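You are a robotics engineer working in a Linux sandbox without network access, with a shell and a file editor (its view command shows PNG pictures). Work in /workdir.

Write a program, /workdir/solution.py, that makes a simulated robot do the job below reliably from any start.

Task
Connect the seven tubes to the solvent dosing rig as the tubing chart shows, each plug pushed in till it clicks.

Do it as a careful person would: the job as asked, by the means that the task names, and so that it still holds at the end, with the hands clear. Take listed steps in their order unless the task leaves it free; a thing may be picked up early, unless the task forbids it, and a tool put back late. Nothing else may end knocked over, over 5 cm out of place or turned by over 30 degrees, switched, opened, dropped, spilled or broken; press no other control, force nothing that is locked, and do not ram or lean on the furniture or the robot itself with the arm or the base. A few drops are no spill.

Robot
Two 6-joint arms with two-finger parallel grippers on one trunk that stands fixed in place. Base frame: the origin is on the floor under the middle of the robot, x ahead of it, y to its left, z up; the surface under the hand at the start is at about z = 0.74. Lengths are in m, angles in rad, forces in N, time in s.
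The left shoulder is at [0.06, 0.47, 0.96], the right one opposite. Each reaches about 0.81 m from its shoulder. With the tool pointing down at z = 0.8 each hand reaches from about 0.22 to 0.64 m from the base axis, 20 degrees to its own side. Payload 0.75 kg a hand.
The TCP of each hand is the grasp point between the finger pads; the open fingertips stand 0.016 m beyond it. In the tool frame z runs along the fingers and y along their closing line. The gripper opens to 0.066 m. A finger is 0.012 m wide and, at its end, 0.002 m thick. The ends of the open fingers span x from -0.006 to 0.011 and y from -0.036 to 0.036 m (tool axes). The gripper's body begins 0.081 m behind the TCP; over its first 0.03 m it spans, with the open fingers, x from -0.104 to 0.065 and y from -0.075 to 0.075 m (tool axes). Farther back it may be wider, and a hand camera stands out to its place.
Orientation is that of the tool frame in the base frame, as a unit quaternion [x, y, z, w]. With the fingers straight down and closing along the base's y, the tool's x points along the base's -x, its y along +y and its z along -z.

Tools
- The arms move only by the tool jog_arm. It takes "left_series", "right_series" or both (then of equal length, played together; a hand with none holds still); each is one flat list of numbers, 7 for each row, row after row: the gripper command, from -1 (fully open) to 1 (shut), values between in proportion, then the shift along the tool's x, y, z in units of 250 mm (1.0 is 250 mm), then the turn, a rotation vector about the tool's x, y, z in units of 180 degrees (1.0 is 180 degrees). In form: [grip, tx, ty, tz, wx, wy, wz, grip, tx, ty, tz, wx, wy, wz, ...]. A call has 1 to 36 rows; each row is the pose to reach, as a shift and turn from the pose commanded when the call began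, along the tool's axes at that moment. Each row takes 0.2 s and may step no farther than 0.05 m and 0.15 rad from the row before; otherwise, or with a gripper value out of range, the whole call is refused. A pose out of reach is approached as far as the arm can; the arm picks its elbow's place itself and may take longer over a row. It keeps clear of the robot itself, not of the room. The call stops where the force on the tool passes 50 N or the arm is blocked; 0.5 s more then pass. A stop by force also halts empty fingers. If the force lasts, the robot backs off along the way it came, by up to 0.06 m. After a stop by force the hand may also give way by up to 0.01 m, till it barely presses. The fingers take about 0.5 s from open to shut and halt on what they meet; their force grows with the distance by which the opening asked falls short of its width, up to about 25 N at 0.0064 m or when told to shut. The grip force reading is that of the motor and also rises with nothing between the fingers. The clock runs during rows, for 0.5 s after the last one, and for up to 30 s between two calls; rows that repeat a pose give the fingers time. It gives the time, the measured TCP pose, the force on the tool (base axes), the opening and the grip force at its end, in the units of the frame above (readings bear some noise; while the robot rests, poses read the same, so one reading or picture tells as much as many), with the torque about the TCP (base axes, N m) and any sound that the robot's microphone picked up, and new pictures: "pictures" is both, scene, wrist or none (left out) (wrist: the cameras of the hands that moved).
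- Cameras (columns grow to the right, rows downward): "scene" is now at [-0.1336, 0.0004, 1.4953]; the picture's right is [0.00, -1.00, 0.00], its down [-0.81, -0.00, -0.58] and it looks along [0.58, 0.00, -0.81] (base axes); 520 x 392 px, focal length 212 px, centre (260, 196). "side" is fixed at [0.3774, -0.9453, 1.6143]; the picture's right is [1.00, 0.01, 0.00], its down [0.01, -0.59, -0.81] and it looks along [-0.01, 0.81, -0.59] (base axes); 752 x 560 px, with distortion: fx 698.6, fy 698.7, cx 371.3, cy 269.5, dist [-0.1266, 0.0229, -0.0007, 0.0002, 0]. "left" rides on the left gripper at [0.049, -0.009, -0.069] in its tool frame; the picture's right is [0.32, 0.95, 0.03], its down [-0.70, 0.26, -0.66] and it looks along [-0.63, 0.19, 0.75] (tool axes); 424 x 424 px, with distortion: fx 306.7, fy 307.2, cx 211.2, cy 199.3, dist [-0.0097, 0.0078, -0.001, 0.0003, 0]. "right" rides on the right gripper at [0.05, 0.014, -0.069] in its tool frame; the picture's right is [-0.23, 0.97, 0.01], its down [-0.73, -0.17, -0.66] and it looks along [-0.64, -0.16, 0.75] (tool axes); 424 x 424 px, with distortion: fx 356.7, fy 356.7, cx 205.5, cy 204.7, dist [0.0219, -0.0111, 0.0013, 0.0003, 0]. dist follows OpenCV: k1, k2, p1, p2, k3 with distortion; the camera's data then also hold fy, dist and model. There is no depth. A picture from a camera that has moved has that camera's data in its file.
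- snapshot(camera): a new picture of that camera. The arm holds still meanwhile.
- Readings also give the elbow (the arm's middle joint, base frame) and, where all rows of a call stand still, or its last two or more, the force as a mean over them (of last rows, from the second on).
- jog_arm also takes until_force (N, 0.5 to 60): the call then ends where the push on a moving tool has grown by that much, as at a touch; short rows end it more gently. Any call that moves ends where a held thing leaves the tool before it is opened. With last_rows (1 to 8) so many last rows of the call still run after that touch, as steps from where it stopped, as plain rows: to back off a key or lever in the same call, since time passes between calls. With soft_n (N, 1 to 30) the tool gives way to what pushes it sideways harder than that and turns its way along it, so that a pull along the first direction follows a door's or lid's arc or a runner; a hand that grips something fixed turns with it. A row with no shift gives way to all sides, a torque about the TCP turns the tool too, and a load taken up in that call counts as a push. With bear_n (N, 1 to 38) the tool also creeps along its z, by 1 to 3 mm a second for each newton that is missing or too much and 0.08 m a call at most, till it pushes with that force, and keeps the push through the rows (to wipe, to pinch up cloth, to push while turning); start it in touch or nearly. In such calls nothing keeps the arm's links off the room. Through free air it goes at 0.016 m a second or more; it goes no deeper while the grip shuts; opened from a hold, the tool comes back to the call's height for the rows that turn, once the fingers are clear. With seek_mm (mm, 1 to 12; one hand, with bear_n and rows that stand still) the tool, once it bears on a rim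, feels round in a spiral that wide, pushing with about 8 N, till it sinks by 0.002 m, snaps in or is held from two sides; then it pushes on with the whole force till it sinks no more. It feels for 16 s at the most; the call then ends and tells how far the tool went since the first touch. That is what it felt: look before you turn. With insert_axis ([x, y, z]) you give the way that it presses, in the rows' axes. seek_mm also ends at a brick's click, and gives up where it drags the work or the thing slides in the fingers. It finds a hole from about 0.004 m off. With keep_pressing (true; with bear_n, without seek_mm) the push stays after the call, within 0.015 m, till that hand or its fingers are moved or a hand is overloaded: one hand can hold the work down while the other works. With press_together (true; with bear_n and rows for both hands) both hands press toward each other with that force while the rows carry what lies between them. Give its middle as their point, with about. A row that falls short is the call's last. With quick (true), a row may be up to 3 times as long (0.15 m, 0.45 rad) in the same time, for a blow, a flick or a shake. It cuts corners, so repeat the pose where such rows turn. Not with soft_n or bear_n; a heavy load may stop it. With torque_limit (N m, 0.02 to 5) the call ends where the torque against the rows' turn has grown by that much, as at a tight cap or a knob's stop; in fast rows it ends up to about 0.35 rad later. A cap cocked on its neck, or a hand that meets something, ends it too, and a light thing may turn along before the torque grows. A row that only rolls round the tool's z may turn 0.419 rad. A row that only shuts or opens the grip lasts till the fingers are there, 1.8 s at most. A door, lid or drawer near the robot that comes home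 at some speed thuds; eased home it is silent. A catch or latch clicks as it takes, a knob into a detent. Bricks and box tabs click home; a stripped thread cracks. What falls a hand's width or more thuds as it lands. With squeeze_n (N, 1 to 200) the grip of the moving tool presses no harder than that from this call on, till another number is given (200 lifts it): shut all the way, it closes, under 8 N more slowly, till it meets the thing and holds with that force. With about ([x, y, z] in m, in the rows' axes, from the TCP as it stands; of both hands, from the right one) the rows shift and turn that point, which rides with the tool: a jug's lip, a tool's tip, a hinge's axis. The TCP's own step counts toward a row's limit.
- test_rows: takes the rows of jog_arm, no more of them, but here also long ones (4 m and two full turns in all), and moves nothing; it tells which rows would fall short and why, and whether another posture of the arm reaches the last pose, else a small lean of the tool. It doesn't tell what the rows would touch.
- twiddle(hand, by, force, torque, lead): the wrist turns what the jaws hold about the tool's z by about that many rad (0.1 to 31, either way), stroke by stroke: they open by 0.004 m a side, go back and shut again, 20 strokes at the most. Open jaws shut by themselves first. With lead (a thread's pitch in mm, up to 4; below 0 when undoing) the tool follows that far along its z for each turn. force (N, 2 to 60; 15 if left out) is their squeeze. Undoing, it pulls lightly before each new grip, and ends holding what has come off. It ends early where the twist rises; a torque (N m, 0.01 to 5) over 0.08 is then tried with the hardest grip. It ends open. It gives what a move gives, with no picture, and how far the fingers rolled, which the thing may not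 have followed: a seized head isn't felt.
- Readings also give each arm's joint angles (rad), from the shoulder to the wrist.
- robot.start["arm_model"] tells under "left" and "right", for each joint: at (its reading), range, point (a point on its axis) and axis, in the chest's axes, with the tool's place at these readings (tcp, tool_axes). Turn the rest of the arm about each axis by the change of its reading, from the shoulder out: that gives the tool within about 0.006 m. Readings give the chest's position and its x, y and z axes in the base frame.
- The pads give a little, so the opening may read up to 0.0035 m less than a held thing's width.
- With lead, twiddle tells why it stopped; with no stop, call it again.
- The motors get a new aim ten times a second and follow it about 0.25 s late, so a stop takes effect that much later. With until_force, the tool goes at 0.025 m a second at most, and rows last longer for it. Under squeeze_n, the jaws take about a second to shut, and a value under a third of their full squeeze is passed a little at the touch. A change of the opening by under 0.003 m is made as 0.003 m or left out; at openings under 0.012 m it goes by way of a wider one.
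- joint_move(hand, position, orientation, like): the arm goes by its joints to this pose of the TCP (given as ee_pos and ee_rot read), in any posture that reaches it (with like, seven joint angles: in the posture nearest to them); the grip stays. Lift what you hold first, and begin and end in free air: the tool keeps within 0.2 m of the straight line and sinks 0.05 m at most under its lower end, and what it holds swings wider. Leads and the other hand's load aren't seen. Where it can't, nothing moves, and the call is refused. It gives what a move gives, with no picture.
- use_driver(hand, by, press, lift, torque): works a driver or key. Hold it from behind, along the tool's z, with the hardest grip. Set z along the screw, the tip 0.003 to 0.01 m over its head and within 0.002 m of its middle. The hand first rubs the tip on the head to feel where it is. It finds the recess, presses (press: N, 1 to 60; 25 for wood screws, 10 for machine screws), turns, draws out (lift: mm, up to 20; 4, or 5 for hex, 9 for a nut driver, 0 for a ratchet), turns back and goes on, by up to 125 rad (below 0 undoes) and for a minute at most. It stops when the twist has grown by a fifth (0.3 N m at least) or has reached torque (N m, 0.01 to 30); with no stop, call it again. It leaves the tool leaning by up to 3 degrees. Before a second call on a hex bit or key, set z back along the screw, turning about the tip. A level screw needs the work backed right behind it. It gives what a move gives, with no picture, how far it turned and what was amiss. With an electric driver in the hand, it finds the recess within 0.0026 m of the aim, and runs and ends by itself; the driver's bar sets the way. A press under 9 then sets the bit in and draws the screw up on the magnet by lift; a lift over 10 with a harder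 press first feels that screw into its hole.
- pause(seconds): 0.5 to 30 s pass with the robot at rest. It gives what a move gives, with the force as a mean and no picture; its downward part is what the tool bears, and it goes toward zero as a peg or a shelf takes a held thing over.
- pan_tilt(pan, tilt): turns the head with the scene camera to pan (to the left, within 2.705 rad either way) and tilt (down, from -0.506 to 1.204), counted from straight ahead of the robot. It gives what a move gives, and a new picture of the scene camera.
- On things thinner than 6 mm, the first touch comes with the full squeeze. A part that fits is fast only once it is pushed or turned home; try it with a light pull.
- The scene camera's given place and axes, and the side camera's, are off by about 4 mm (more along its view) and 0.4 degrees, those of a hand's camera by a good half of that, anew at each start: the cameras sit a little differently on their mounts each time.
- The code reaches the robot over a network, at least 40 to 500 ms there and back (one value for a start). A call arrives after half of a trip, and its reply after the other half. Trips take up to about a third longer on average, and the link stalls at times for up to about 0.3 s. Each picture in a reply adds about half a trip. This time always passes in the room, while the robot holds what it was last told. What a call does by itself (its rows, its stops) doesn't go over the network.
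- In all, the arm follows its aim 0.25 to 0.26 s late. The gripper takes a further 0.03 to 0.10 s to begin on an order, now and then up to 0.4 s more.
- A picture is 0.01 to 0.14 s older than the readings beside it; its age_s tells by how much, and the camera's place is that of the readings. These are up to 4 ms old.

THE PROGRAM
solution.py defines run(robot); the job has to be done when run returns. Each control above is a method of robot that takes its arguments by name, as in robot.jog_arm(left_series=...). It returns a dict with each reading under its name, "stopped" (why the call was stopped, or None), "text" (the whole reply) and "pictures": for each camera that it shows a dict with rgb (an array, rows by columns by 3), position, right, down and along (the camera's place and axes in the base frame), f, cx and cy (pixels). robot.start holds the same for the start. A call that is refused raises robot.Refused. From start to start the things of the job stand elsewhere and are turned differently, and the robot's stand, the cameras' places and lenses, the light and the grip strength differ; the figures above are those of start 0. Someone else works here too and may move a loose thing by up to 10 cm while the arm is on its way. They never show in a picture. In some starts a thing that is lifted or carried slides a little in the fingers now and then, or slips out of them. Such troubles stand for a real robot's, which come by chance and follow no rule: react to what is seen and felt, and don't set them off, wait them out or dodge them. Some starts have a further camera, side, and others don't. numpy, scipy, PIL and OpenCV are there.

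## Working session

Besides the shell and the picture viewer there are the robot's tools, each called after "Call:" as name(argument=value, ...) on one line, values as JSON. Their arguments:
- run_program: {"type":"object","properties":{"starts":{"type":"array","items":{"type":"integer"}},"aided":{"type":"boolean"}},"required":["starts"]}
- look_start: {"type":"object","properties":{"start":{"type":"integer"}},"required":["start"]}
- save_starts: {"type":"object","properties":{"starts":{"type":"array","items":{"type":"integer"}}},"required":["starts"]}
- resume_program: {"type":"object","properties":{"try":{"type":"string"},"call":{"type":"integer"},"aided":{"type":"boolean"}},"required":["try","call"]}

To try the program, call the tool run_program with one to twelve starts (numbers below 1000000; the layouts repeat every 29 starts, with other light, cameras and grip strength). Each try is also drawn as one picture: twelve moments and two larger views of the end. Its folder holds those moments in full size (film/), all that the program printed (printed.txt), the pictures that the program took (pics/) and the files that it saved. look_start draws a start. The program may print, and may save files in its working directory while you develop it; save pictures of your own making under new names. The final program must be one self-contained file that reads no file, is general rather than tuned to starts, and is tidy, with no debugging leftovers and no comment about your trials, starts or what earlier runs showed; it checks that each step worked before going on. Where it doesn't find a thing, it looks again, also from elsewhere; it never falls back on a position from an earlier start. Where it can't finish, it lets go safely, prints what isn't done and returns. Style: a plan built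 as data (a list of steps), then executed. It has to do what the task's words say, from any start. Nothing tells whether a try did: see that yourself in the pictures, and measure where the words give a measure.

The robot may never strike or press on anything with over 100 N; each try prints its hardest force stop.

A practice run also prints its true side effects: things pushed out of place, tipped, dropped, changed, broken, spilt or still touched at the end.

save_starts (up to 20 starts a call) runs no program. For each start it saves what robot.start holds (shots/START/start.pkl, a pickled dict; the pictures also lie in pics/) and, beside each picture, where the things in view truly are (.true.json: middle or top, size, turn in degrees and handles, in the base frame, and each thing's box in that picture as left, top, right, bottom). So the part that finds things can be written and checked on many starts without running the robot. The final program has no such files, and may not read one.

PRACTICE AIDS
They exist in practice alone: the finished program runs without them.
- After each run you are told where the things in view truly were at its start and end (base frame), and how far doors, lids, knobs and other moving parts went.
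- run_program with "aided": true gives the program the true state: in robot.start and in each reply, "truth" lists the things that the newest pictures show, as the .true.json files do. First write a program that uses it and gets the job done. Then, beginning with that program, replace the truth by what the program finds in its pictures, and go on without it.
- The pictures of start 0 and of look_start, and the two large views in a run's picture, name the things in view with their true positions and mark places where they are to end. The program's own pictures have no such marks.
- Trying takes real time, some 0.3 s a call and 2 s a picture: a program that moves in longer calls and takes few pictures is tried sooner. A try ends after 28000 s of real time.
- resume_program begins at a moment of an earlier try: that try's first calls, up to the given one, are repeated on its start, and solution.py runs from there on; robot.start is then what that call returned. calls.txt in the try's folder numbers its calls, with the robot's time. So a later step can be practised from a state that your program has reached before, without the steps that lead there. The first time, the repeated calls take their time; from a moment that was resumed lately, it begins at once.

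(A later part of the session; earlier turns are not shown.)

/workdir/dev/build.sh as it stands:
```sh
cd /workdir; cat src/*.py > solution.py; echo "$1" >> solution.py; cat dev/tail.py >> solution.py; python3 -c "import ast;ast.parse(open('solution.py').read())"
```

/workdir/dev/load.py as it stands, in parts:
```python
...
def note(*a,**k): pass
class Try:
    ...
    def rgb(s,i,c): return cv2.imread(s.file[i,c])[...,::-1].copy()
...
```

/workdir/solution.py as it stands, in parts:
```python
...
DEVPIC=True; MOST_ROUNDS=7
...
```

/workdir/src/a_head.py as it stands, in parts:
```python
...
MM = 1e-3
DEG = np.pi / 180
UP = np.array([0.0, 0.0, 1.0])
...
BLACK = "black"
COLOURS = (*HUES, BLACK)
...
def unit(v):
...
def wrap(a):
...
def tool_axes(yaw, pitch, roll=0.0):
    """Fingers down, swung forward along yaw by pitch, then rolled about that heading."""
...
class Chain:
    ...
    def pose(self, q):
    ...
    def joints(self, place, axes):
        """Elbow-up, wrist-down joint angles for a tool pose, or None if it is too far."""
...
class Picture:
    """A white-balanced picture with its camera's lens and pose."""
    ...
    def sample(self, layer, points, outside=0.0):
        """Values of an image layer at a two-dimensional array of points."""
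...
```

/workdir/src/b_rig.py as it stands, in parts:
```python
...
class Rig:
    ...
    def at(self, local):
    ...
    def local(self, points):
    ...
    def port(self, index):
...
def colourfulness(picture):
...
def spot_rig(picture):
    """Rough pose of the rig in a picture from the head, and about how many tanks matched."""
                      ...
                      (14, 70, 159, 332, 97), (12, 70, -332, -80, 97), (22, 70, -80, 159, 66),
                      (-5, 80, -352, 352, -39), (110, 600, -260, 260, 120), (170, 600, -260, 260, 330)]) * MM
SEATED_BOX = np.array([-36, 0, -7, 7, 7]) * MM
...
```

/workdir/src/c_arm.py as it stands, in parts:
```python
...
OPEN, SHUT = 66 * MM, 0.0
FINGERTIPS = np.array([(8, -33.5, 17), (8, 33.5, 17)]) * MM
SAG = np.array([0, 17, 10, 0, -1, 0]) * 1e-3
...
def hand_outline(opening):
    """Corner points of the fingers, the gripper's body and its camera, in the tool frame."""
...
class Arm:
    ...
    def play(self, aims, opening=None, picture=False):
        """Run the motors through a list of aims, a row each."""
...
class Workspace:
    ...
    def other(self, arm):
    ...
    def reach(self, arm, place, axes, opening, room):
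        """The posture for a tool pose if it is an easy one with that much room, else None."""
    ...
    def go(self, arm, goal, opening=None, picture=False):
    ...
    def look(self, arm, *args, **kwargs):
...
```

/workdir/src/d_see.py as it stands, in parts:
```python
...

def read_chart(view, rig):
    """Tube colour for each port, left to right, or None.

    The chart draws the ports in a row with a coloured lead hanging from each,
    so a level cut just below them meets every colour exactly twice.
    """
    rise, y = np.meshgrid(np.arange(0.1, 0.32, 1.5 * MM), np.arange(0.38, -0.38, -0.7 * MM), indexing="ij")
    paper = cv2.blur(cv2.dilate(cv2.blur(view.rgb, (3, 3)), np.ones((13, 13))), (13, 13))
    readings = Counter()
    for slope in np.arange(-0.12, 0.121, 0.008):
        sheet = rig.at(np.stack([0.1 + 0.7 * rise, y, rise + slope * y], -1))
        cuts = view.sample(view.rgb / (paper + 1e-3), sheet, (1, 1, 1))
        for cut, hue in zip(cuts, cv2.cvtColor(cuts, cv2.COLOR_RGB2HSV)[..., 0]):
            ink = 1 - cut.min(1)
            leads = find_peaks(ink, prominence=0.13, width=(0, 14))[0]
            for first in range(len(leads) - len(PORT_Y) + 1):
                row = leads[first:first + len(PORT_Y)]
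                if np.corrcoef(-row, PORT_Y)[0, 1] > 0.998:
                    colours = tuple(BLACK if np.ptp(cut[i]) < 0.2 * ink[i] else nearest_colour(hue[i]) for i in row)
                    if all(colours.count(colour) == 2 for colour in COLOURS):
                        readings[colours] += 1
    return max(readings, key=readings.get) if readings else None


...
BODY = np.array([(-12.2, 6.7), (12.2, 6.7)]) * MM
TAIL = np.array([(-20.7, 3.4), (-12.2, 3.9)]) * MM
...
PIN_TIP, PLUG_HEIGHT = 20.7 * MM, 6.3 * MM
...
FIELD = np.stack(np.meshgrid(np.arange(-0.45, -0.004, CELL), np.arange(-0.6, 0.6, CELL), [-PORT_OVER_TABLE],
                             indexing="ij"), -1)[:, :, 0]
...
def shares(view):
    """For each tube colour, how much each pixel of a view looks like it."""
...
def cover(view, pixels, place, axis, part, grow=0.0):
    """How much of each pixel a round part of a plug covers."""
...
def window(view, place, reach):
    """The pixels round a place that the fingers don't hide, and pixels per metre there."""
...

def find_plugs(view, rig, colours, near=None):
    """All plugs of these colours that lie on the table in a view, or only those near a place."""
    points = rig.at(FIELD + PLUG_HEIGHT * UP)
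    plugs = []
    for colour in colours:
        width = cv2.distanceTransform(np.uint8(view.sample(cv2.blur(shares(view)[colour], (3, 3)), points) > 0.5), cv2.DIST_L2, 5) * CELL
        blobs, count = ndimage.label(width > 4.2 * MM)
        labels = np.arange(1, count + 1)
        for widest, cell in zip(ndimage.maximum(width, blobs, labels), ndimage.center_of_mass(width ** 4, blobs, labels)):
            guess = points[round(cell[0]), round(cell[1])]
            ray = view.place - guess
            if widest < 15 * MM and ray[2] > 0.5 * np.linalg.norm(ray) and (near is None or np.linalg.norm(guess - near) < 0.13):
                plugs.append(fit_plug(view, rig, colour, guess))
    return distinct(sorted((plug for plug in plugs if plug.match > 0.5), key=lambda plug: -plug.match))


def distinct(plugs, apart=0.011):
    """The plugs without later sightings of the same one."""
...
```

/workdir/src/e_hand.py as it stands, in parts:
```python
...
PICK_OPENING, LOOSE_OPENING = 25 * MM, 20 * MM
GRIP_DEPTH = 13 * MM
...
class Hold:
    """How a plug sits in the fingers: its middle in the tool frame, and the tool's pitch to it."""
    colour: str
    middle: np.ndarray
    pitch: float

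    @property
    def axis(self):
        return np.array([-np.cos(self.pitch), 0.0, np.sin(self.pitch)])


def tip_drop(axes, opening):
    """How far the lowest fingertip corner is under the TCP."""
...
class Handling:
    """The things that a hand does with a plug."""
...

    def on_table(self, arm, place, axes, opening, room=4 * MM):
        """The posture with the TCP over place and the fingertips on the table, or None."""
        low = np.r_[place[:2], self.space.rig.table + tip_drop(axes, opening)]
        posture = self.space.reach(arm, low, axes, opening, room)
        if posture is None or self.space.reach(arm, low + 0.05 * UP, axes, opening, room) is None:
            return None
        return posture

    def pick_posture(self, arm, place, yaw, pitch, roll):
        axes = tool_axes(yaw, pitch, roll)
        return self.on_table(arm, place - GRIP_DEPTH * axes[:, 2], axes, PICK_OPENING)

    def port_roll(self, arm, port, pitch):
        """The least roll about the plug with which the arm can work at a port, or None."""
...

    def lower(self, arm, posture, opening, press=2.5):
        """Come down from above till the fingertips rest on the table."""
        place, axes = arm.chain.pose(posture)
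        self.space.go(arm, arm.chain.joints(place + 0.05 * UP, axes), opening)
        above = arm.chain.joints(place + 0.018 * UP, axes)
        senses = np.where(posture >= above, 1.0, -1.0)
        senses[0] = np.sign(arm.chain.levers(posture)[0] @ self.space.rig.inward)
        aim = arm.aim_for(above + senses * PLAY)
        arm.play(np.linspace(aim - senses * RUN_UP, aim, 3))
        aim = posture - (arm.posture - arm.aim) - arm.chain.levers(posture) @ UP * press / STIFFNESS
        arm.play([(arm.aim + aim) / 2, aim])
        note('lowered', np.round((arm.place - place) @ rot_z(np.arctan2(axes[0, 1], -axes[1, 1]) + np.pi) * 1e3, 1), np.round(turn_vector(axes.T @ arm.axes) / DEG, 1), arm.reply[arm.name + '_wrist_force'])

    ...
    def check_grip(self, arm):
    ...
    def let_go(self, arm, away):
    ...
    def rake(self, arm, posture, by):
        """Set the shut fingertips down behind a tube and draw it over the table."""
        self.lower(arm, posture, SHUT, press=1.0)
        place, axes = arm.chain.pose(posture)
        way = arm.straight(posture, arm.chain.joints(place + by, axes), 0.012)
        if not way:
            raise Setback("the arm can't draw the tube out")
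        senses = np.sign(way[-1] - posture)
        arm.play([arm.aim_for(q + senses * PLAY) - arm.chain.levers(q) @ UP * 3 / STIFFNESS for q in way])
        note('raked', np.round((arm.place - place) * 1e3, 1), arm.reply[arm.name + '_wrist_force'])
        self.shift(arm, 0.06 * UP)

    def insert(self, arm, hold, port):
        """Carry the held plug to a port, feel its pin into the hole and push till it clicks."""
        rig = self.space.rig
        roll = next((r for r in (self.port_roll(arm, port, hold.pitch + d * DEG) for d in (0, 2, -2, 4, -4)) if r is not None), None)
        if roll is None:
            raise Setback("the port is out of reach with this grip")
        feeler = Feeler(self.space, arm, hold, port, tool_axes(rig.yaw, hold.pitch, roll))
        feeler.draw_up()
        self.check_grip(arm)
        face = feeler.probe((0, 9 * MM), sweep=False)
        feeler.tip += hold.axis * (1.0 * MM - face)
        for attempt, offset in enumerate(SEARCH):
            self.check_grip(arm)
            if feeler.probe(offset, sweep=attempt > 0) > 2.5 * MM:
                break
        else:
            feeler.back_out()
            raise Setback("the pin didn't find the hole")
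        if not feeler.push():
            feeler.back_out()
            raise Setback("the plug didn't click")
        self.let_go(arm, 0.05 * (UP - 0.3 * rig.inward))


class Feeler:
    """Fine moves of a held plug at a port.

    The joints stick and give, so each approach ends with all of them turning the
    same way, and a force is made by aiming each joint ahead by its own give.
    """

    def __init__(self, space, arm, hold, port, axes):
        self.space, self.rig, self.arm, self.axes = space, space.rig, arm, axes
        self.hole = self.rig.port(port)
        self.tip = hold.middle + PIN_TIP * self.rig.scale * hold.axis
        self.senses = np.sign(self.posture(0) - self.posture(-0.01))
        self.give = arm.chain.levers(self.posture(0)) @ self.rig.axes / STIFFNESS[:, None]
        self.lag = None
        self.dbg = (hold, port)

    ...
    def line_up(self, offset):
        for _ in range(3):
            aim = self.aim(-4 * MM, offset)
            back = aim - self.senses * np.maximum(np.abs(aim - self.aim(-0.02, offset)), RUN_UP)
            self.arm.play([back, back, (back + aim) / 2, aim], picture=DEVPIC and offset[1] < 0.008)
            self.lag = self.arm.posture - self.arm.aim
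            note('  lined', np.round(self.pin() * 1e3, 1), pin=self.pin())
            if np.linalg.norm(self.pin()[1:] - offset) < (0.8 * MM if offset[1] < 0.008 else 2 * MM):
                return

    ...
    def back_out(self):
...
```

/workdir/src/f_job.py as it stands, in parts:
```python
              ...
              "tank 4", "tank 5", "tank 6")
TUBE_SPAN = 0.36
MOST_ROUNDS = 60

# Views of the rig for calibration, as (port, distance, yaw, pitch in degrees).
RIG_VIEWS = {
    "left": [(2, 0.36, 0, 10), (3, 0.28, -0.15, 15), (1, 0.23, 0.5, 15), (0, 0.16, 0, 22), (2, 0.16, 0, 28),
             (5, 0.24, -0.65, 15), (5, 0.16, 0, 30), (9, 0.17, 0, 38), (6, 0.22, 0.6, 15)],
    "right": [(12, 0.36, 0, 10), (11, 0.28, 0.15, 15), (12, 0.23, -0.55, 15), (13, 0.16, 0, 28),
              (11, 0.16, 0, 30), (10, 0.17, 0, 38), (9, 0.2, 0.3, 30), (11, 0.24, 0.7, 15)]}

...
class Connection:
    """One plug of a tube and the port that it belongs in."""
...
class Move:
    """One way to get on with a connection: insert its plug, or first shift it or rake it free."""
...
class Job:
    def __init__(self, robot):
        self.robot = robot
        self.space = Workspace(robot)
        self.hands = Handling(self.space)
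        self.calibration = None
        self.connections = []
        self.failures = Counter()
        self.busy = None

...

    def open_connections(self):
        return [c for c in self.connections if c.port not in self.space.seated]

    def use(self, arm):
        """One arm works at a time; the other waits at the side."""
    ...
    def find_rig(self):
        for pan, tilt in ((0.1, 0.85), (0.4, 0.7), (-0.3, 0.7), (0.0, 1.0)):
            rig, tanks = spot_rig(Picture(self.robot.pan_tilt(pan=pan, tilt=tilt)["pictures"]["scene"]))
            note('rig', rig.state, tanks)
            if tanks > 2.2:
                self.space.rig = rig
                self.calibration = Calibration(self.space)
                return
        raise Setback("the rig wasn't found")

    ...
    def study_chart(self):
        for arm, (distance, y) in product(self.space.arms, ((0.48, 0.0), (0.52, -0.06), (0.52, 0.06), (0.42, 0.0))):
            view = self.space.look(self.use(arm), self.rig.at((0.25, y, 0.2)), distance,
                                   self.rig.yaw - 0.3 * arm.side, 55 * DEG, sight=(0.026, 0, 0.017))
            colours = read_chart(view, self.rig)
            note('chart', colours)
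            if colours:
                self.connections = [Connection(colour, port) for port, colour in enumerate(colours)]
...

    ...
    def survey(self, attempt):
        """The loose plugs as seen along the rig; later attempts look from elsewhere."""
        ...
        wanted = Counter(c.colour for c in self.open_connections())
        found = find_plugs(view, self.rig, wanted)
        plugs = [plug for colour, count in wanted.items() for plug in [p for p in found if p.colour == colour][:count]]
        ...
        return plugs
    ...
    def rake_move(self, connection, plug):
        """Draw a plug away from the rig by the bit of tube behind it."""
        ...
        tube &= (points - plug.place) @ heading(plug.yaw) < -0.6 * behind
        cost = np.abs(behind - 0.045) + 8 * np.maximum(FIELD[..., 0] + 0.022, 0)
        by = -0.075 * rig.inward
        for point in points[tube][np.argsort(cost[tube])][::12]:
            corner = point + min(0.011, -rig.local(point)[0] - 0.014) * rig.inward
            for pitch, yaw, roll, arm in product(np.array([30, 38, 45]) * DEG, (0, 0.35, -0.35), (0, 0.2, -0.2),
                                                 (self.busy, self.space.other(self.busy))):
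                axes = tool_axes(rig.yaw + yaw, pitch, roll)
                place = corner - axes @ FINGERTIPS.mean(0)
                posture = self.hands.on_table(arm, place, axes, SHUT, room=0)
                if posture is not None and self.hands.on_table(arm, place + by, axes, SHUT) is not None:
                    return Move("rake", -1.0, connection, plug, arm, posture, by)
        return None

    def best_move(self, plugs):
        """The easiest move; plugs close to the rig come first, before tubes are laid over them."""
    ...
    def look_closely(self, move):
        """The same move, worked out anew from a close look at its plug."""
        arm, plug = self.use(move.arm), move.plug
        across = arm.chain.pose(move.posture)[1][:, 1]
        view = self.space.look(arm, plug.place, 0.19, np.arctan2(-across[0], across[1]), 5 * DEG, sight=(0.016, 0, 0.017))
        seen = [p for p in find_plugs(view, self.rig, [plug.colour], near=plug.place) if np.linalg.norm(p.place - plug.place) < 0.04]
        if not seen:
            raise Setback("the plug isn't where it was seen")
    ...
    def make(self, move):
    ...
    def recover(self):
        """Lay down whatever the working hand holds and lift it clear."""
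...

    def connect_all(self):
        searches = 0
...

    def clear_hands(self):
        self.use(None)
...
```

View /workdir/v/a.png

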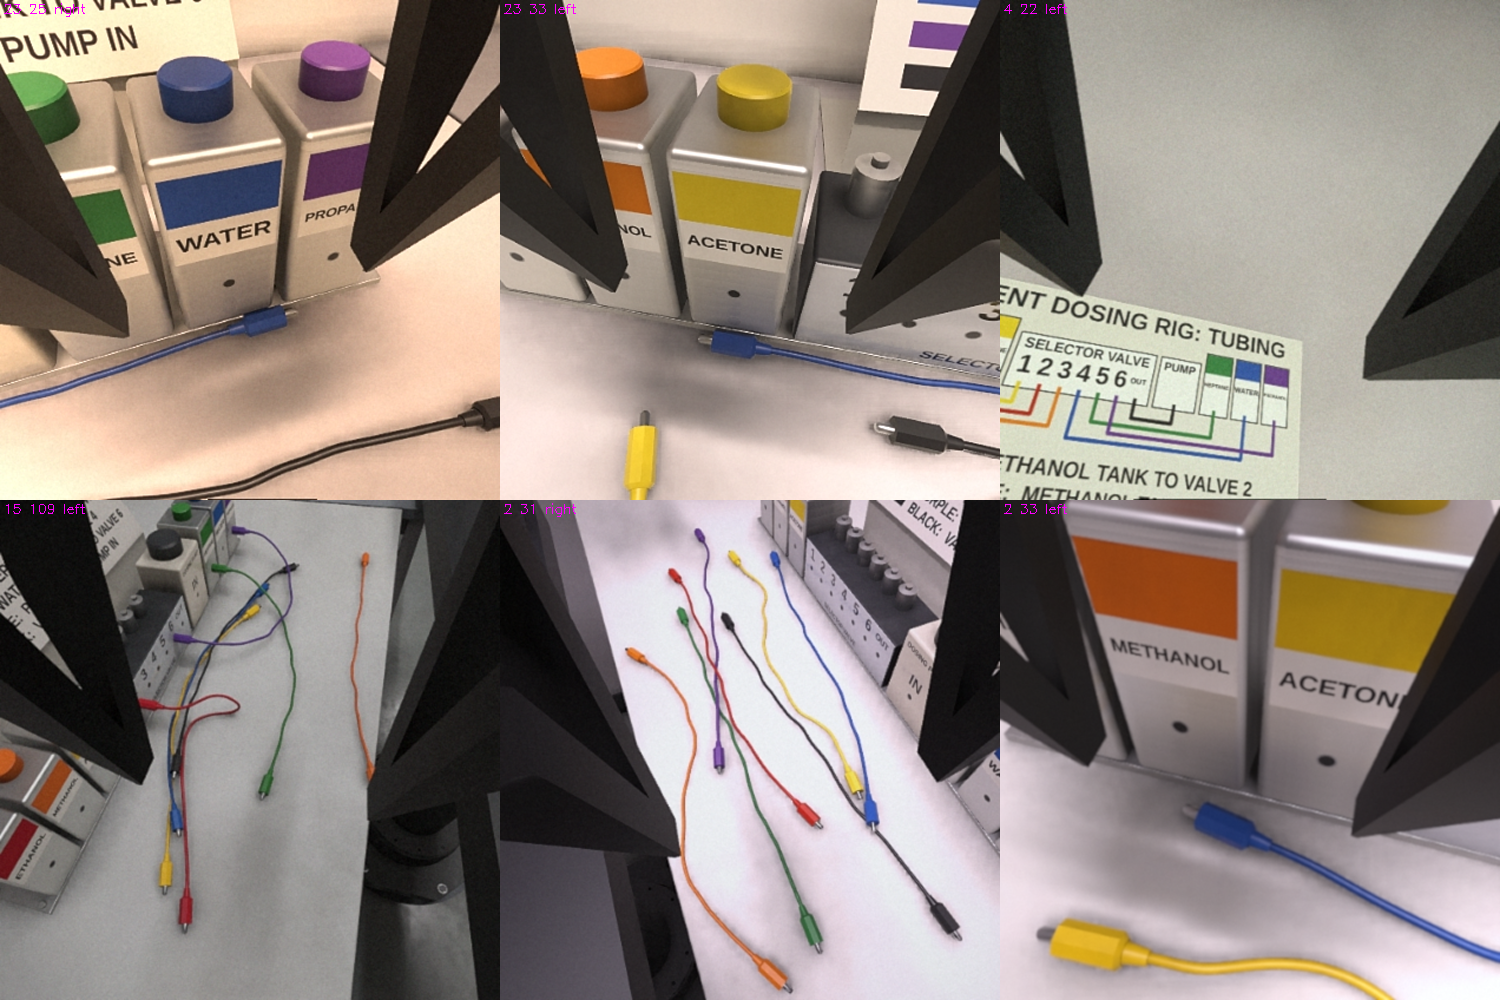

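```bash
cd /workdir; cat > dev/ed.py <<'E'
import glob
def _f(k): return glob.glob(f'/workdir/src/{k}_*.py')[0]
def rep(k,a,b,n=1):
    s=open(_f(k)).read(); assert s.count(a)>=1 and (n==0 or s.count(a)==n),(k,a,s.count(a)); open(_f(k),'w').write(s.replace(a,b))
def span(k,a,b,new):
    s=open(_f(k)).read(); assert s.count(a)==1,(k,a,s.count(a)); i=s.index(a); j=s.index(b,i+1) if b else len(s); open(_f(k),'w').write(s[:i]+new+s[j:])
def add(k,t): open(_f(k),'a').write(t)
E
python3 - <<'E'
exec(open('/workdir/dev/ed.py').read())
rep('e',", picture=DEVPIC and offset[1] < 0.008","",2); rep('e',", picture=DEVPIC","")
rep('b',"(-5, 80, -352, 352, -39)","(0, 80, -352, 352, -39)")
rep('d','''def read_chart(view, rig):''','''def chart_points(rig, rise, y):
    """Points on the leaning plane behind the rig where the chart about stands."""
    return rig.at(np.stack([0.1 + 0.7 * rise, y, rise], -1))


def spot_chart(picture, rig):
    """How far to the left of the rig's middle the chart's colours are centred."""
    rise, y = np.meshgrid(np.arange(0.16, 0.3, 2 * MM), np.arange(-0.45, 0.45, 2 * MM))
    coloured = y[picture.sample(colourfulness(picture), chart_points(rig, rise, y)) > 0.6]
    return np.percentile(coloured, (4, 96)).mean() if len(coloured) > 50 else 0.0


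def read_chart(view, rig, middle):''')
rep('d',"sheet = rig.at(np.stack([0.1 + 0.7 * rise, y, rise + slope * y], -1))","sheet = chart_points(rig, rise + slope * y, middle + y)")
rep('d','''def find_plugs(view, rig, colours, near=None):
    """All plugs of these colours that lie on the table in a view, or only those near a place."""''','''def find_plugs(view, rig, colours, ports, near=None):
    """The plugs of these colours that lie on the table, the best first; ports gives each port's colour."""''')
rep('d',"    return distinct(sorted((plug for plug in plugs if plug.match > 0.5), key=lambda plug: -plug.match))\n",'''    loose = [plug for plug in plugs if plug.match > 0.5
             and not any(in_line(plug, rig, port) for port, colour in enumerate(ports) if colour == plug.colour)]
    return distinct(sorted(loose, key=lambda plug: -plug.match))


def in_line(plug, rig, port):
    """Whether what seems to lie on the table is a plug in this port, higher up on the same line of sight."""
    off = np.cross(rig.port(port) - 0.014 * rig.inward - plug.place, unit(plug.view.place - plug.place))
    return np.linalg.norm(off) < 0.015


def seat_depth(view, rig, colour, port):
    """How deep the pin of a plug of that colour is in a port, or None if none is seen there."""
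    pixels, _ = window(view, rig.port(port) - 0.015 * rig.inward, 0.03)
    seen = shares(view)[colour][pixels[:, 1], pixels[:, 0]]

    def outline(x):
        axis = unit(rig.axes @ (1, *x[1:]))
        middle = rig.port(port) + (x[0] * MM - PIN_TIP * rig.scale) * axis
        return np.maximum(*(cover(view, pixels, middle, axis, part * rig.scale) for part in (BODY, TAIL)))

    x = least_squares(lambda x: np.r_[outline(x) - seen, 20 * x[1:]], (7, 0, 0), x_scale=(1, 0.05, 0.05)).x
    return x[0] * MM if seen @ outline(x) > 0.6 * outline(x).sum() + 20 else None
''')
# handling
span('e','    def on_table(','    def pick_posture','''    def on_table(self, arm, place, axes, opening, room=4 * MM):
        """The posture with the TCP over place and the fingertips on the table, or None."""
        drop = tip_drop(axes, opening)
        low = np.r_[place[:2], self.space.rig.table + drop]
        posture = self.space.reach(arm, low, axes, opening, room)
        if posture is None or (hand_outline(opening)[32:] @ axes[2]).min() + drop < 0.012:
            return None
        clear = all(self.space.reach(arm, low + rise * UP, axes, opening, room) is not None for rise in (0.025, 0.05))
        return posture if clear else None

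''')
rep('e',"opening, press=2.5):","opening, press=2.5, slant=0.0):")
rep('e','''        self.space.go(arm, arm.chain.joints(place + 0.05 * UP, axes), opening)
        above = arm.chain.joints(place + 0.018 * UP, axes)
''','''        up = UP - slant * self.space.rig.inward
        self.space.go(arm, arm.chain.joints(place + 0.05 * up, axes), opening)
        above = arm.chain.joints(place + 0.018 * up, axes)
''')
rep('e',"SHUT, press=1.0)","SHUT, press=1.0, slant=0.35)")
rep('e','''        self.let_go(arm, 0.05 * (UP - 0.3 * rig.inward))
''','''        self.let_go(arm, 0.05 * (UP - 0.3 * rig.inward))

    def take_at_port(self, arm, colour, port, depth):
        """Take hold of a plug that hangs loose in its port, and draw it out."""
        rig = self.space.rig
        pitch = 28 * DEG
        axes = tool_axes(rig.yaw, pitch, self.port_roll(arm, port, pitch) or 0.0)
        middle = rig.port(port) + (depth - PIN_TIP * rig.scale) * rig.inward
        self.lower(arm, arm.chain.joints(middle - GRIP_DEPTH * axes[:, 2], axes), LOOSE_OPENING + 2 * MM, press=0)
        arm.play([arm.aim] * 3, SHUT)
        hold = Hold(colour, (middle - arm.place) @ arm.axes * (1, 0, 1), pitch)
        self.check_grip(arm)
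        Feeler(self.space, arm, hold, port, axes).back_out()
        return hold
''')
rep('e',"        self.lag = None\n","        self.lag = SAG + arm.error[:6]\n")
# job
rep('f','''            rig, tanks = spot_rig(Picture(self.robot.pan_tilt(pan=pan, tilt=tilt)["pictures"]["scene"]))
''','''            self.overview = Picture(self.robot.pan_tilt(pan=pan, tilt=tilt)["pictures"]["scene"])
            rig, tanks = spot_rig(self.overview)
''')
rep('f',"        self.calibration = None\n","        self.overview = None\n        self.calibration = None\n")
span('f','        for arm, (distance, y) in product(self.space.arms','            note(\'chart','''        middle = spot_chart(self.overview, self.rig)
        views = ((0.5, 0.0), (0.53, -0.07), (0.53, 0.07), (0.42, 0.0), (0.53, -0.16), (0.53, 0.16))
        for arm, (distance, y) in product(self.space.arms, views):
            view = self.space.look(self.use(arm), chart_points(self.rig, 0.2, middle + y), distance,
                                   self.rig.yaw - 0.3 * arm.side, 55 * DEG, sight=(0.026, 0, 0.017))
            colours = read_chart(view, self.rig, middle + y)
''')
rep('f',"note('chart', colours)","note('chart', round(middle, 2), colours and ''.join(c[-1] if c == BLACK else c[0] for c in colours))")
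rep('f',"found = find_plugs(view, self.rig, wanted)","found = find_plugs(view, self.rig, wanted, self.port_colours)")
rep('f',"[plug.colour], near=","[plug.colour], self.port_colours, near=")
rep('f','''    def open_connections(self):''','''    @property
    def port_colours(self):
        return [connection.colour for connection in self.connections]

    def open_connections(self):''')
span('f','        cost = np.abs(behind - 0.045)','    def best_move','''        cost = np.abs(behind - 0.045) + 8 * np.maximum(FIELD[..., 0] + 0.022, 0)
        for point, (yaw, pitch, roll, nearest), arm in product(points[tube][np.argsort(cost[tube])][::16], RAKES,
                                                              (self.busy, self.space.other(self.busy))):
            gap = -rig.local(point)[0]
            axes = tool_axes(rig.yaw + yaw * DEG, pitch * DEG, roll * DEG)
            place = point + min(0.011, gap - nearest) * rig.inward - axes @ FINGERTIPS.mean(0)
            by = -np.clip(0.095 - gap, 0.05, 0.08) * rig.inward
            posture = self.hands.on_table(arm, place, axes, SHUT, room=0) if gap > 1.4 * nearest else None
            if posture is not None and self.hands.on_table(arm, place + by, axes, SHUT) is not None:
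                return Move("rake", -1.0, connection, plug, arm, posture, by)
        return None

''')
rep('f','''MOST_ROUNDS = 60
''','''MOST_ROUNDS = 60

# Ways to hold the shut fingers as a rake, facing the rig or leaning sideways:
# yaw, pitch and roll in degrees, and how near to the rig the tips can then get.
RAKES = ([(yaw, pitch, roll, 13 * MM) for pitch, yaw, roll in product((30, 38, 45), (0, 20, -20), (0, 12, -12))]
         + [(side * yaw, pitch, -side * roll, 3 * MM)
            for pitch, roll, yaw, side in product((5, 15, 25, -10), (33, 39, 43), (90, 80), (1, -1))])
''')
span('f','        across = arm.chain.pose(move.posture)','        seen = [p','''        across = arm.chain.pose(move.posture)[1][:, 1]
        yaw = self.rig.yaw if move.kind == "rake" else np.arctan2(-across[0], across[1])
        view = self.space.look(arm, plug.place, 0.19, yaw, 5 * DEG, sight=(0.016, 0, 0.017))
''')
span('f','    def connect_all(self):','    def clear_hands','''    def arm_at(self, port):
        return min(self.space.arms, key=lambda arm: np.linalg.norm(arm.chain.shoulder - self.rig.port(port)))

    def depth_in(self, connection):
        """How deep its plug is seen to sit, or None; a doubt is checked from other sides."""
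        arm, depths = self.use(self.arm_at(connection.port)), []
        for yaw in (0.0, -0.45, 0.45):
            view = self.space.look(arm, self.rig.port(connection.port) - 0.015 * self.rig.inward, 0.18,
                                   self.rig.yaw + yaw * arm.side, 10 * DEG)
            depth = seat_depth(view, self.rig, connection.colour, connection.port)
            note('depth', connection, depth and round(depth * 1e3, 1))
            depths += [] if depth is None else [depth]
            if (depth or 0) > SEATED_DEPTH or (depth is None and connection.port not in self.space.seated):
                break
        return max(depths, default=None)

    def inspect(self, connections):
        """Look at these ports; a plug that hangs loose in one is put in anew."""
        for connection in connections:
            depth = self.depth_in(connection)
            if depth is not None and depth > SEATED_DEPTH and connection.port in self.space.seated:
                continue
            self.space.seated.discard(connection.port)
            if depth is not None:
                hold = self.hands.take_at_port(self.busy, connection.colour, connection.port, depth)
                self.hands.insert(self.busy, hold, connection.port)
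                self.space.seated.add(connection.port)

    def connect_all(self):
        searches = 0
        for _ in range(MOST_ROUNDS):
            move = None
            try:
                searches += 1
                if not self.open_connections():
                    self.inspect(self.connections if self.busy.side > 0 else self.connections[::-1])
                elif searches == 4:
                    self.inspect(self.open_connections())
                if not self.open_connections() or searches > 8:
                    break
                move = self.best_move(self.survey(searches - 1))
                if move:
                    searches = 0
                    note('MOVE', move.kind, move.connection, move.arm.name, round(move.cost, 2), np.round(self.rig.local(move.plug.place)[:2] * 1e3), round(wrap(move.plug.yaw - self.rig.yaw) / DEG))
                    self.failures[move.connection] += 1
                    self.make(self.look_closely(move))
            except Setback as trouble:
                note('SETBACK', move and move.connection, trouble)
                self.recover()

''')
rep('f',"TUBE_SPAN = 0.36\n","TUBE_SPAN = 0.36\nSEATED_DEPTH = 6.5 * MM\n")
E
cat > dev/t.py <<'E'
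exec(open('/workdir/dev/load.py').read())
def job(T):
    J=Job(T); J.space=T.sp; J.hands=Handling(T.sp); J.busy=T.sp.arms[0]
    J.connections=[Connection(dict(zip('roygbpk',COLOURS))[c],i) for i,c in enumerate('royyrobgpkkgbp')]; return J
for s in (2,4,15,23):
    T=Try(f'010_start{s}'); print(spot_chart(Picture(dict(T.log[3][2]['pictures']['scene'],rgb=T.rgb(3,'scene'))),T.rig))
J=job(T)
for i in (25,33):
    p=find_plugs(T.view(i),T.rig,['blue'],J.port_colours)[0]; t=time.time(); m=J.rake_move(J.connections[6],p); print(time.time()-t, m and (m.arm.name,T.rig.local(m.arm.chain.pose(m.posture)[0]),m.arm.chain.pose(m.posture)[1][:,2],m.posture))
E
python3 dev/t.py; sed -n 2,4p dev/t.py >> dev/load.py; bash dev/build.sh ""
```

```text
-0.003999999999999615
0.09300000000000047
3.885780586188048e-16
-0.060999999999999666
0.03563857078552246 ('right', array([-0.014, -0.214, -0.03 ]), array([ 0.626,  0.096, -0.774]), array([ 0.793,  0.925,  1.263, -0.842,  0.531, -0.173]))
0.031112194061279297 ('left', array([-0.014,  0.135, -0.03 ]), array([ 0.628, -0.078, -0.774]), array([-0.451,  0.64 ,  1.891,  1.796,  0.21 , -0.594]))
```

```bash
cd /workdir; wc -l src/*.py solution.py; cat dev/build.sh; cat dev/tail.py
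```

```text
   175 src/a_head.py
   121 src/b_rig.py
   304 src/c_arm.py
   173 src/d_see.py
   230 src/e_hand.py
   332 src/f_job.py
  1363 solution.py
  2698 total
cd /workdir; cat src/*.py > solution.py; echo "$1" >> solution.py; cat dev/tail.py >> solution.py; python3 -c "import ast;ast.parse(open('solution.py').read())"


# ==== DEV ====
import pickle as _pk, time as _tm, traceback as _tb
np.set_printoptions(precision=4, suppress=True, linewidth=200)
_OUT = open('out.txt', 'w'); _LOG = []; _NOTES = []
def note(*a, **k):
    print(f"[{len(_LOG)-1} {_LOG[-1][2].get('clock', '') if _LOG else ''}]", *a, file=_OUT, flush=True)
    if k: _NOTES.append((len(_LOG)-1, a[0], _pk.loads(_pk.dumps(k))))
class _Proxy:
    def __init__(s, r):
        s._r = r; s.start = r.start; s.Refused = r.Refused; s._keep('start', {}, r.start)
    def _keep(s, n, k, o):
        _LOG.append((n, k, {**o, 'pictures': {c: {a: b for a, b in p.items() if a != 'rgb'} for c, p in (o.get('pictures') or {}).items()}}))
        if o.get('stopped') or o.get('heard'): note('   !!', n, o.get('stopped') or '', o.get('heard') or '')
    def __getattr__(s, n):
        def f(**k):
            try: o = getattr(s._r, n)(**k)
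            except s.Refused as e: note('REFUSED', n, e); raise
            s._keep(n, k, o); return o
        return f
_run = run
def run(robot):
    try: _run(_Proxy(robot))
    except Exception: note(_tb.format_exc()); print(_tb.format_exc()[-600:])
    finally:
        note('cpu', _tm.process_time()); _pk.dump((_LOG, _NOTES), open('log.pkl', 'wb'))
```

```bash
cd /workdir; cat src/e_hand.py
```

```text
# ------------------------------------------------------------------- handling

PICK_OPENING, LOOSE_OPENING = 25 * MM, 20 * MM
GRIP_DEPTH = 13 * MM
PUSHES = (5, 13, 19, 25, 31, 36)
SEARCH = np.array([(0, 0), (0, 0.7), (0, 4), (0, -3), (3, 1), (-3, 1)]) * MM


@dataclass
class Hold:
    """How a plug sits in the fingers: its middle in the tool frame, and the tool's pitch to it."""
    colour: str
    middle: np.ndarray
    pitch: float

    @property
    def axis(self):
        return np.array([-np.cos(self.pitch), 0.0, np.sin(self.pitch)])


def tip_drop(axes, opening):
    """How far the lowest fingertip corner is under the TCP."""
    return -(hand_outline(opening)[:8] @ axes[2]).min()


class Handling:
    """The things that a hand does with a plug."""

    def __init__(self, space):
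        self.space = space

    def on_table(self, arm, place, axes, opening, room=4 * MM):
        """The posture with the TCP over place and the fingertips on the table, or None."""
        drop = tip_drop(axes, opening)
        low = np.r_[place[:2], self.space.rig.table + drop]
        posture = self.space.reach(arm, low, axes, opening, room)
        if posture is None or (hand_outline(opening)[32:] @ axes[2]).min() + drop < 0.012:
            return None
        clear = all(self.space.reach(arm, low + rise * UP, axes, opening, room) is not None for rise in (0.025, 0.05))
        return posture if clear else None

    def pick_posture(self, arm, place, yaw, pitch, roll):
        axes = tool_axes(yaw, pitch, roll)
        return self.on_table(arm, place - GRIP_DEPTH * axes[:, 2], axes, PICK_OPENING)

    def port_roll(self, arm, port, pitch):
        """The least roll about the plug with which the arm can work at a port, or None."""
        rig = self.space.rig
        for roll in np.array([0, 7, -7, 14, -14, 21, -21]) * DEG:
            axes = tool_axes(rig.yaw, pitch, roll)
            home = rig.port(port) - GRIP_DEPTH * axes[:, 2] - 12 * MM * rig.inward
            if all(self.space.reach(arm, home - out * rig.inward, axes, 13 * MM, room) is not None
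                   for out, room in ((0, 2 * MM), (0.04, 2 * MM), (-0.012, -1))):
                return roll
        return None

    def lower(self, arm, posture, opening, press=2.5, slant=0.0):
        """Come down from above till the fingertips rest on the table."""
        place, axes = arm.chain.pose(posture)
        up = UP - slant * self.space.rig.inward
        self.space.go(arm, arm.chain.joints(place + 0.05 * up, axes), opening)
        above = arm.chain.joints(place + 0.018 * up, axes)
        senses = np.where(posture >= above, 1.0, -1.0)
        senses[0] = np.sign(arm.chain.levers(posture)[0] @ self.space.rig.inward)
        aim = arm.aim_for(above + senses * PLAY)
        arm.play(np.linspace(aim - senses * RUN_UP, aim, 3))
        aim = posture - (arm.posture - arm.aim) - arm.chain.levers(posture) @ UP * press / STIFFNESS
        arm.play([(arm.aim + aim) / 2, aim])
        note('lowered', np.round((arm.place - place) @ rot_z(np.arctan2(axes[0, 1], -axes[1, 1]) + np.pi) * 1e3, 1), np.round(turn_vector(axes.T @ arm.axes) / DEG, 1), arm.reply[arm.name + '_wrist_force'])

    def shift(self, arm, by, opening=None, picture=False):
        """Move the hand straight by a vector, or by as much of it as the arm can."""
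        for share in (1, 0.7, 0.4, 0):
            goal = arm.chain.joints(arm.place + share * by, arm.axes)
            way = goal is not None and arm.straight(arm.posture, goal, 0.02)
            if way:
                return arm.play([arm.aim_for(q) for q in way], opening, picture)

    def pick(self, arm, plug, posture):
        """Take a plug off the table."""
        self.lower(arm, posture, PICK_OPENING)
        table = arm.place[2] - tip_drop(arm.axes, PICK_OPENING)
        arm.play([arm.aim] * 3, SHUT)
        middle = (np.r_[plug.place[:2], table + PLUG_HEIGHT * self.space.rig.scale] - arm.place) @ arm.axes
        axis = heading(plug.yaw) @ arm.axes
        hold = Hold(plug.colour, middle * (1, 0, 1), np.arctan2(axis[2], -axis[0]))
        note('gripped', plug.colour, 'table', round((table - self.space.rig.table) * 1e3, 1), 'mid', np.round(middle * 1e3, 1), 'pitch', round(hold.pitch / DEG, 1), 'gap', arm.gap, arm.reply[arm.name + '_finger_force'])
        self.check_grip(arm)
        self.shift(arm, 0.045 * UP)
        self.check_grip(arm)
        return hold

    def check_grip(self, arm):
        if arm.gap < 8 * MM:
            raise Setback("the fingers hold no plug")

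    def lay_down(self, arm, posture):
        place, axes = arm.chain.pose(posture)
        self.lower(arm, arm.chain.joints(place + 2 * MM * UP, axes), SHUT, press=0)
        self.let_go(arm, 0.06 * UP)

    def let_go(self, arm, away):
        arm.play([arm.aim] * 2, LOOSE_OPENING)
        self.shift(arm, away)

    def rake(self, arm, posture, by):
        """Set the shut fingertips down behind a tube and draw it over the table."""
        self.lower(arm, posture, SHUT, press=1.0, slant=0.35)
        place, axes = arm.chain.pose(posture)
        way = arm.straight(posture, arm.chain.joints(place + by, axes), 0.012)
        if not way:
            raise Setback("the arm can't draw the tube out")
        senses = np.sign(way[-1] - posture)
        arm.play([arm.aim_for(q + senses * PLAY) - arm.chain.levers(q) @ UP * 3 / STIFFNESS for q in way])
        note('raked', np.round((arm.place - place) * 1e3, 1), arm.reply[arm.name + '_wrist_force'])
        self.shift(arm, 0.06 * UP)

    def insert(self, arm, hold, port):
        """Carry the held plug to a port, feel its pin into the hole and push till it clicks."""
        rig = self.space.rig
        roll = next((r for r in (self.port_roll(arm, port, hold.pitch + d * DEG) for d in (0, 2, -2, 4, -4)) if r is not None), None)
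        if roll is None:
            raise Setback("the port is out of reach with this grip")
        feeler = Feeler(self.space, arm, hold, port, tool_axes(rig.yaw, hold.pitch, roll))
        feeler.draw_up()
        self.check_grip(arm)
        face = feeler.probe((0, 9 * MM), sweep=False)
        feeler.tip += hold.axis * (1.0 * MM - face)
        for attempt, offset in enumerate(SEARCH):
            self.check_grip(arm)
            if feeler.probe(offset, sweep=attempt > 0) > 2.5 * MM:
                break
        else:
            feeler.back_out()
            raise Setback("the pin didn't find the hole")
        if not feeler.push():
            feeler.back_out()
            raise Setback("the plug didn't click")
        self.let_go(arm, 0.05 * (UP - 0.3 * rig.inward))

    def take_at_port(self, arm, colour, port, depth):
        """Take hold of a plug that hangs loose in its port, and draw it out."""
        rig = self.space.rig
        pitch = 28 * DEG
        axes = tool_axes(rig.yaw, pitch, self.port_roll(arm, port, pitch) or 0.0)
        middle = rig.port(port) + (depth - PIN_TIP * rig.scale) * rig.inward
        self.lower(arm, arm.chain.joints(middle - GRIP_DEPTH * axes[:, 2], axes), LOOSE_OPENING + 2 * MM, press=0)
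        arm.play([arm.aim] * 3, SHUT)
        hold = Hold(colour, (middle - arm.place) @ arm.axes * (1, 0, 1), pitch)
        self.check_grip(arm)
        Feeler(self.space, arm, hold, port, axes).back_out()
        return hold


class Feeler:
    """Fine moves of a held plug at a port.

    The joints stick and give, so each approach ends with all of them turning the
    same way, and a force is made by aiming each joint ahead by its own give.
    """

    def __init__(self, space, arm, hold, port, axes):
        self.space, self.rig, self.arm, self.axes = space, space.rig, arm, axes
        self.hole = self.rig.port(port)
        self.tip = hold.middle + PIN_TIP * self.rig.scale * hold.axis
        self.senses = np.sign(self.posture(0) - self.posture(-0.01))
        self.give = arm.chain.levers(self.posture(0)) @ self.rig.axes / STIFFNESS[:, None]
        self.lag = SAG + arm.error[:6]
        self.dbg = (hold, port)

    def posture(self, depth, offset=(0, 0)):
        posture = self.arm.chain.joints(self.hole + self.rig.axes @ (depth, *offset) - self.axes @ self.tip, self.axes)
        if posture is None:
            raise Setback("the port is out of reach with this grip")
        return posture

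    def pin(self):
        """The pin's tip from the hole, in the rig's axes."""
        return (self.arm.place + self.arm.axes @ self.tip - self.hole) @ self.rig.axes

    def aim(self, depth, offset, push=0.0, stir=(0, 0), beat=0):
        force = (push, stir[0] * np.cos(beat * np.pi / 2), stir[1] * np.sin(beat * np.pi / 2))
        return self.posture(depth, offset) - self.lag + self.give @ force

    def draw_up(self):
        self.lag = self.space.draw_up(self.arm, self.posture(-0.016, (0, 9 * MM)), self.senses, picture=True)
        note('drawn', self.dbg[0].colour, self.dbg[1], np.round(self.pin() * 1e3, 1), self.arm.gap, hold=self.dbg[0].__dict__, port=self.dbg[1], pin=self.pin())

    def line_up(self, offset):
        for _ in range(3):
            aim = self.aim(-4 * MM, offset)
            back = aim - self.senses * np.maximum(np.abs(aim - self.aim(-0.02, offset)), RUN_UP)
            self.arm.play([back, back, (back + aim) / 2, aim])
            self.lag = self.arm.posture - self.arm.aim
            note('  lined', np.round(self.pin() * 1e3, 1), pin=self.pin())
            if np.linalg.norm(self.pin()[1:] - offset) < (0.8 * MM if offset[1] < 0.008 else 2 * MM):
                return

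    def probe(self, offset, sweep):
        """Press the pin lightly at an offset from the hole; gives how deep it got."""
        self.line_up(offset)
        if sweep:
            aims = [self.aim(min(3, i - 3) * MM, offset, max(0, i - 6) * 0.3, (3, 4.5), i) for i in range(1, 17)]
        else:
            aims = [self.aim(depth * MM, offset) for depth in (-2, 0, 1.5, 3)]
            aims += [self.aim(3 * MM, offset, 2 + i / 4, (1.5, 3), i) for i in range(8)]
        self.arm.play(aims + [self.aim(3 * MM, offset, 4)])
        note(' probe', np.round(np.array(offset) * 1e3, 1), sweep, np.round(self.pin() * 1e3, 1), self.arm.reply[self.arm.name + '_wrist_force'], self.arm.gap, pin=self.pin())
        return self.pin()[0]

    def push(self):
        """Push ever harder, stirring against the friction, till the plug clicks."""
        self.arm.sounds.clear()
        for low, high in zip(PUSHES, PUSHES[1:]):
            depth, *offset = self.pin() + (2 * MM, 0, 0)
            self.arm.play([self.aim(depth, offset, low + (high - low) * i / 8, (1.5, 4.5), i) for i in range(1, 9)]
                          + [self.aim(depth, offset, high)])
            note(' push', high, np.round(self.pin() * 1e3, 1), self.arm.reply[self.arm.name + '_wrist_force'], self.arm.gap)
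            if self.arm.heard("snap", "click") or self.pin()[0] > 0.016 or self.arm.gap < 8 * MM:
                break
        slack = self.arm.aim_for(self.arm.posture)
        self.arm.play([(self.arm.aim + slack) / 2, slack])
        note(' slack', np.round(self.pin() * 1e3, 1), pin=self.pin())
        return self.arm.heard("snap", "click")

    def back_out(self):
        offset = self.pin()[1:]
        self.arm.play([self.aim(depth * MM, offset, push) for depth, push in ((0, -3), (-5, -8), (-15, -10), (-30, -6), (-45, -4))])
```

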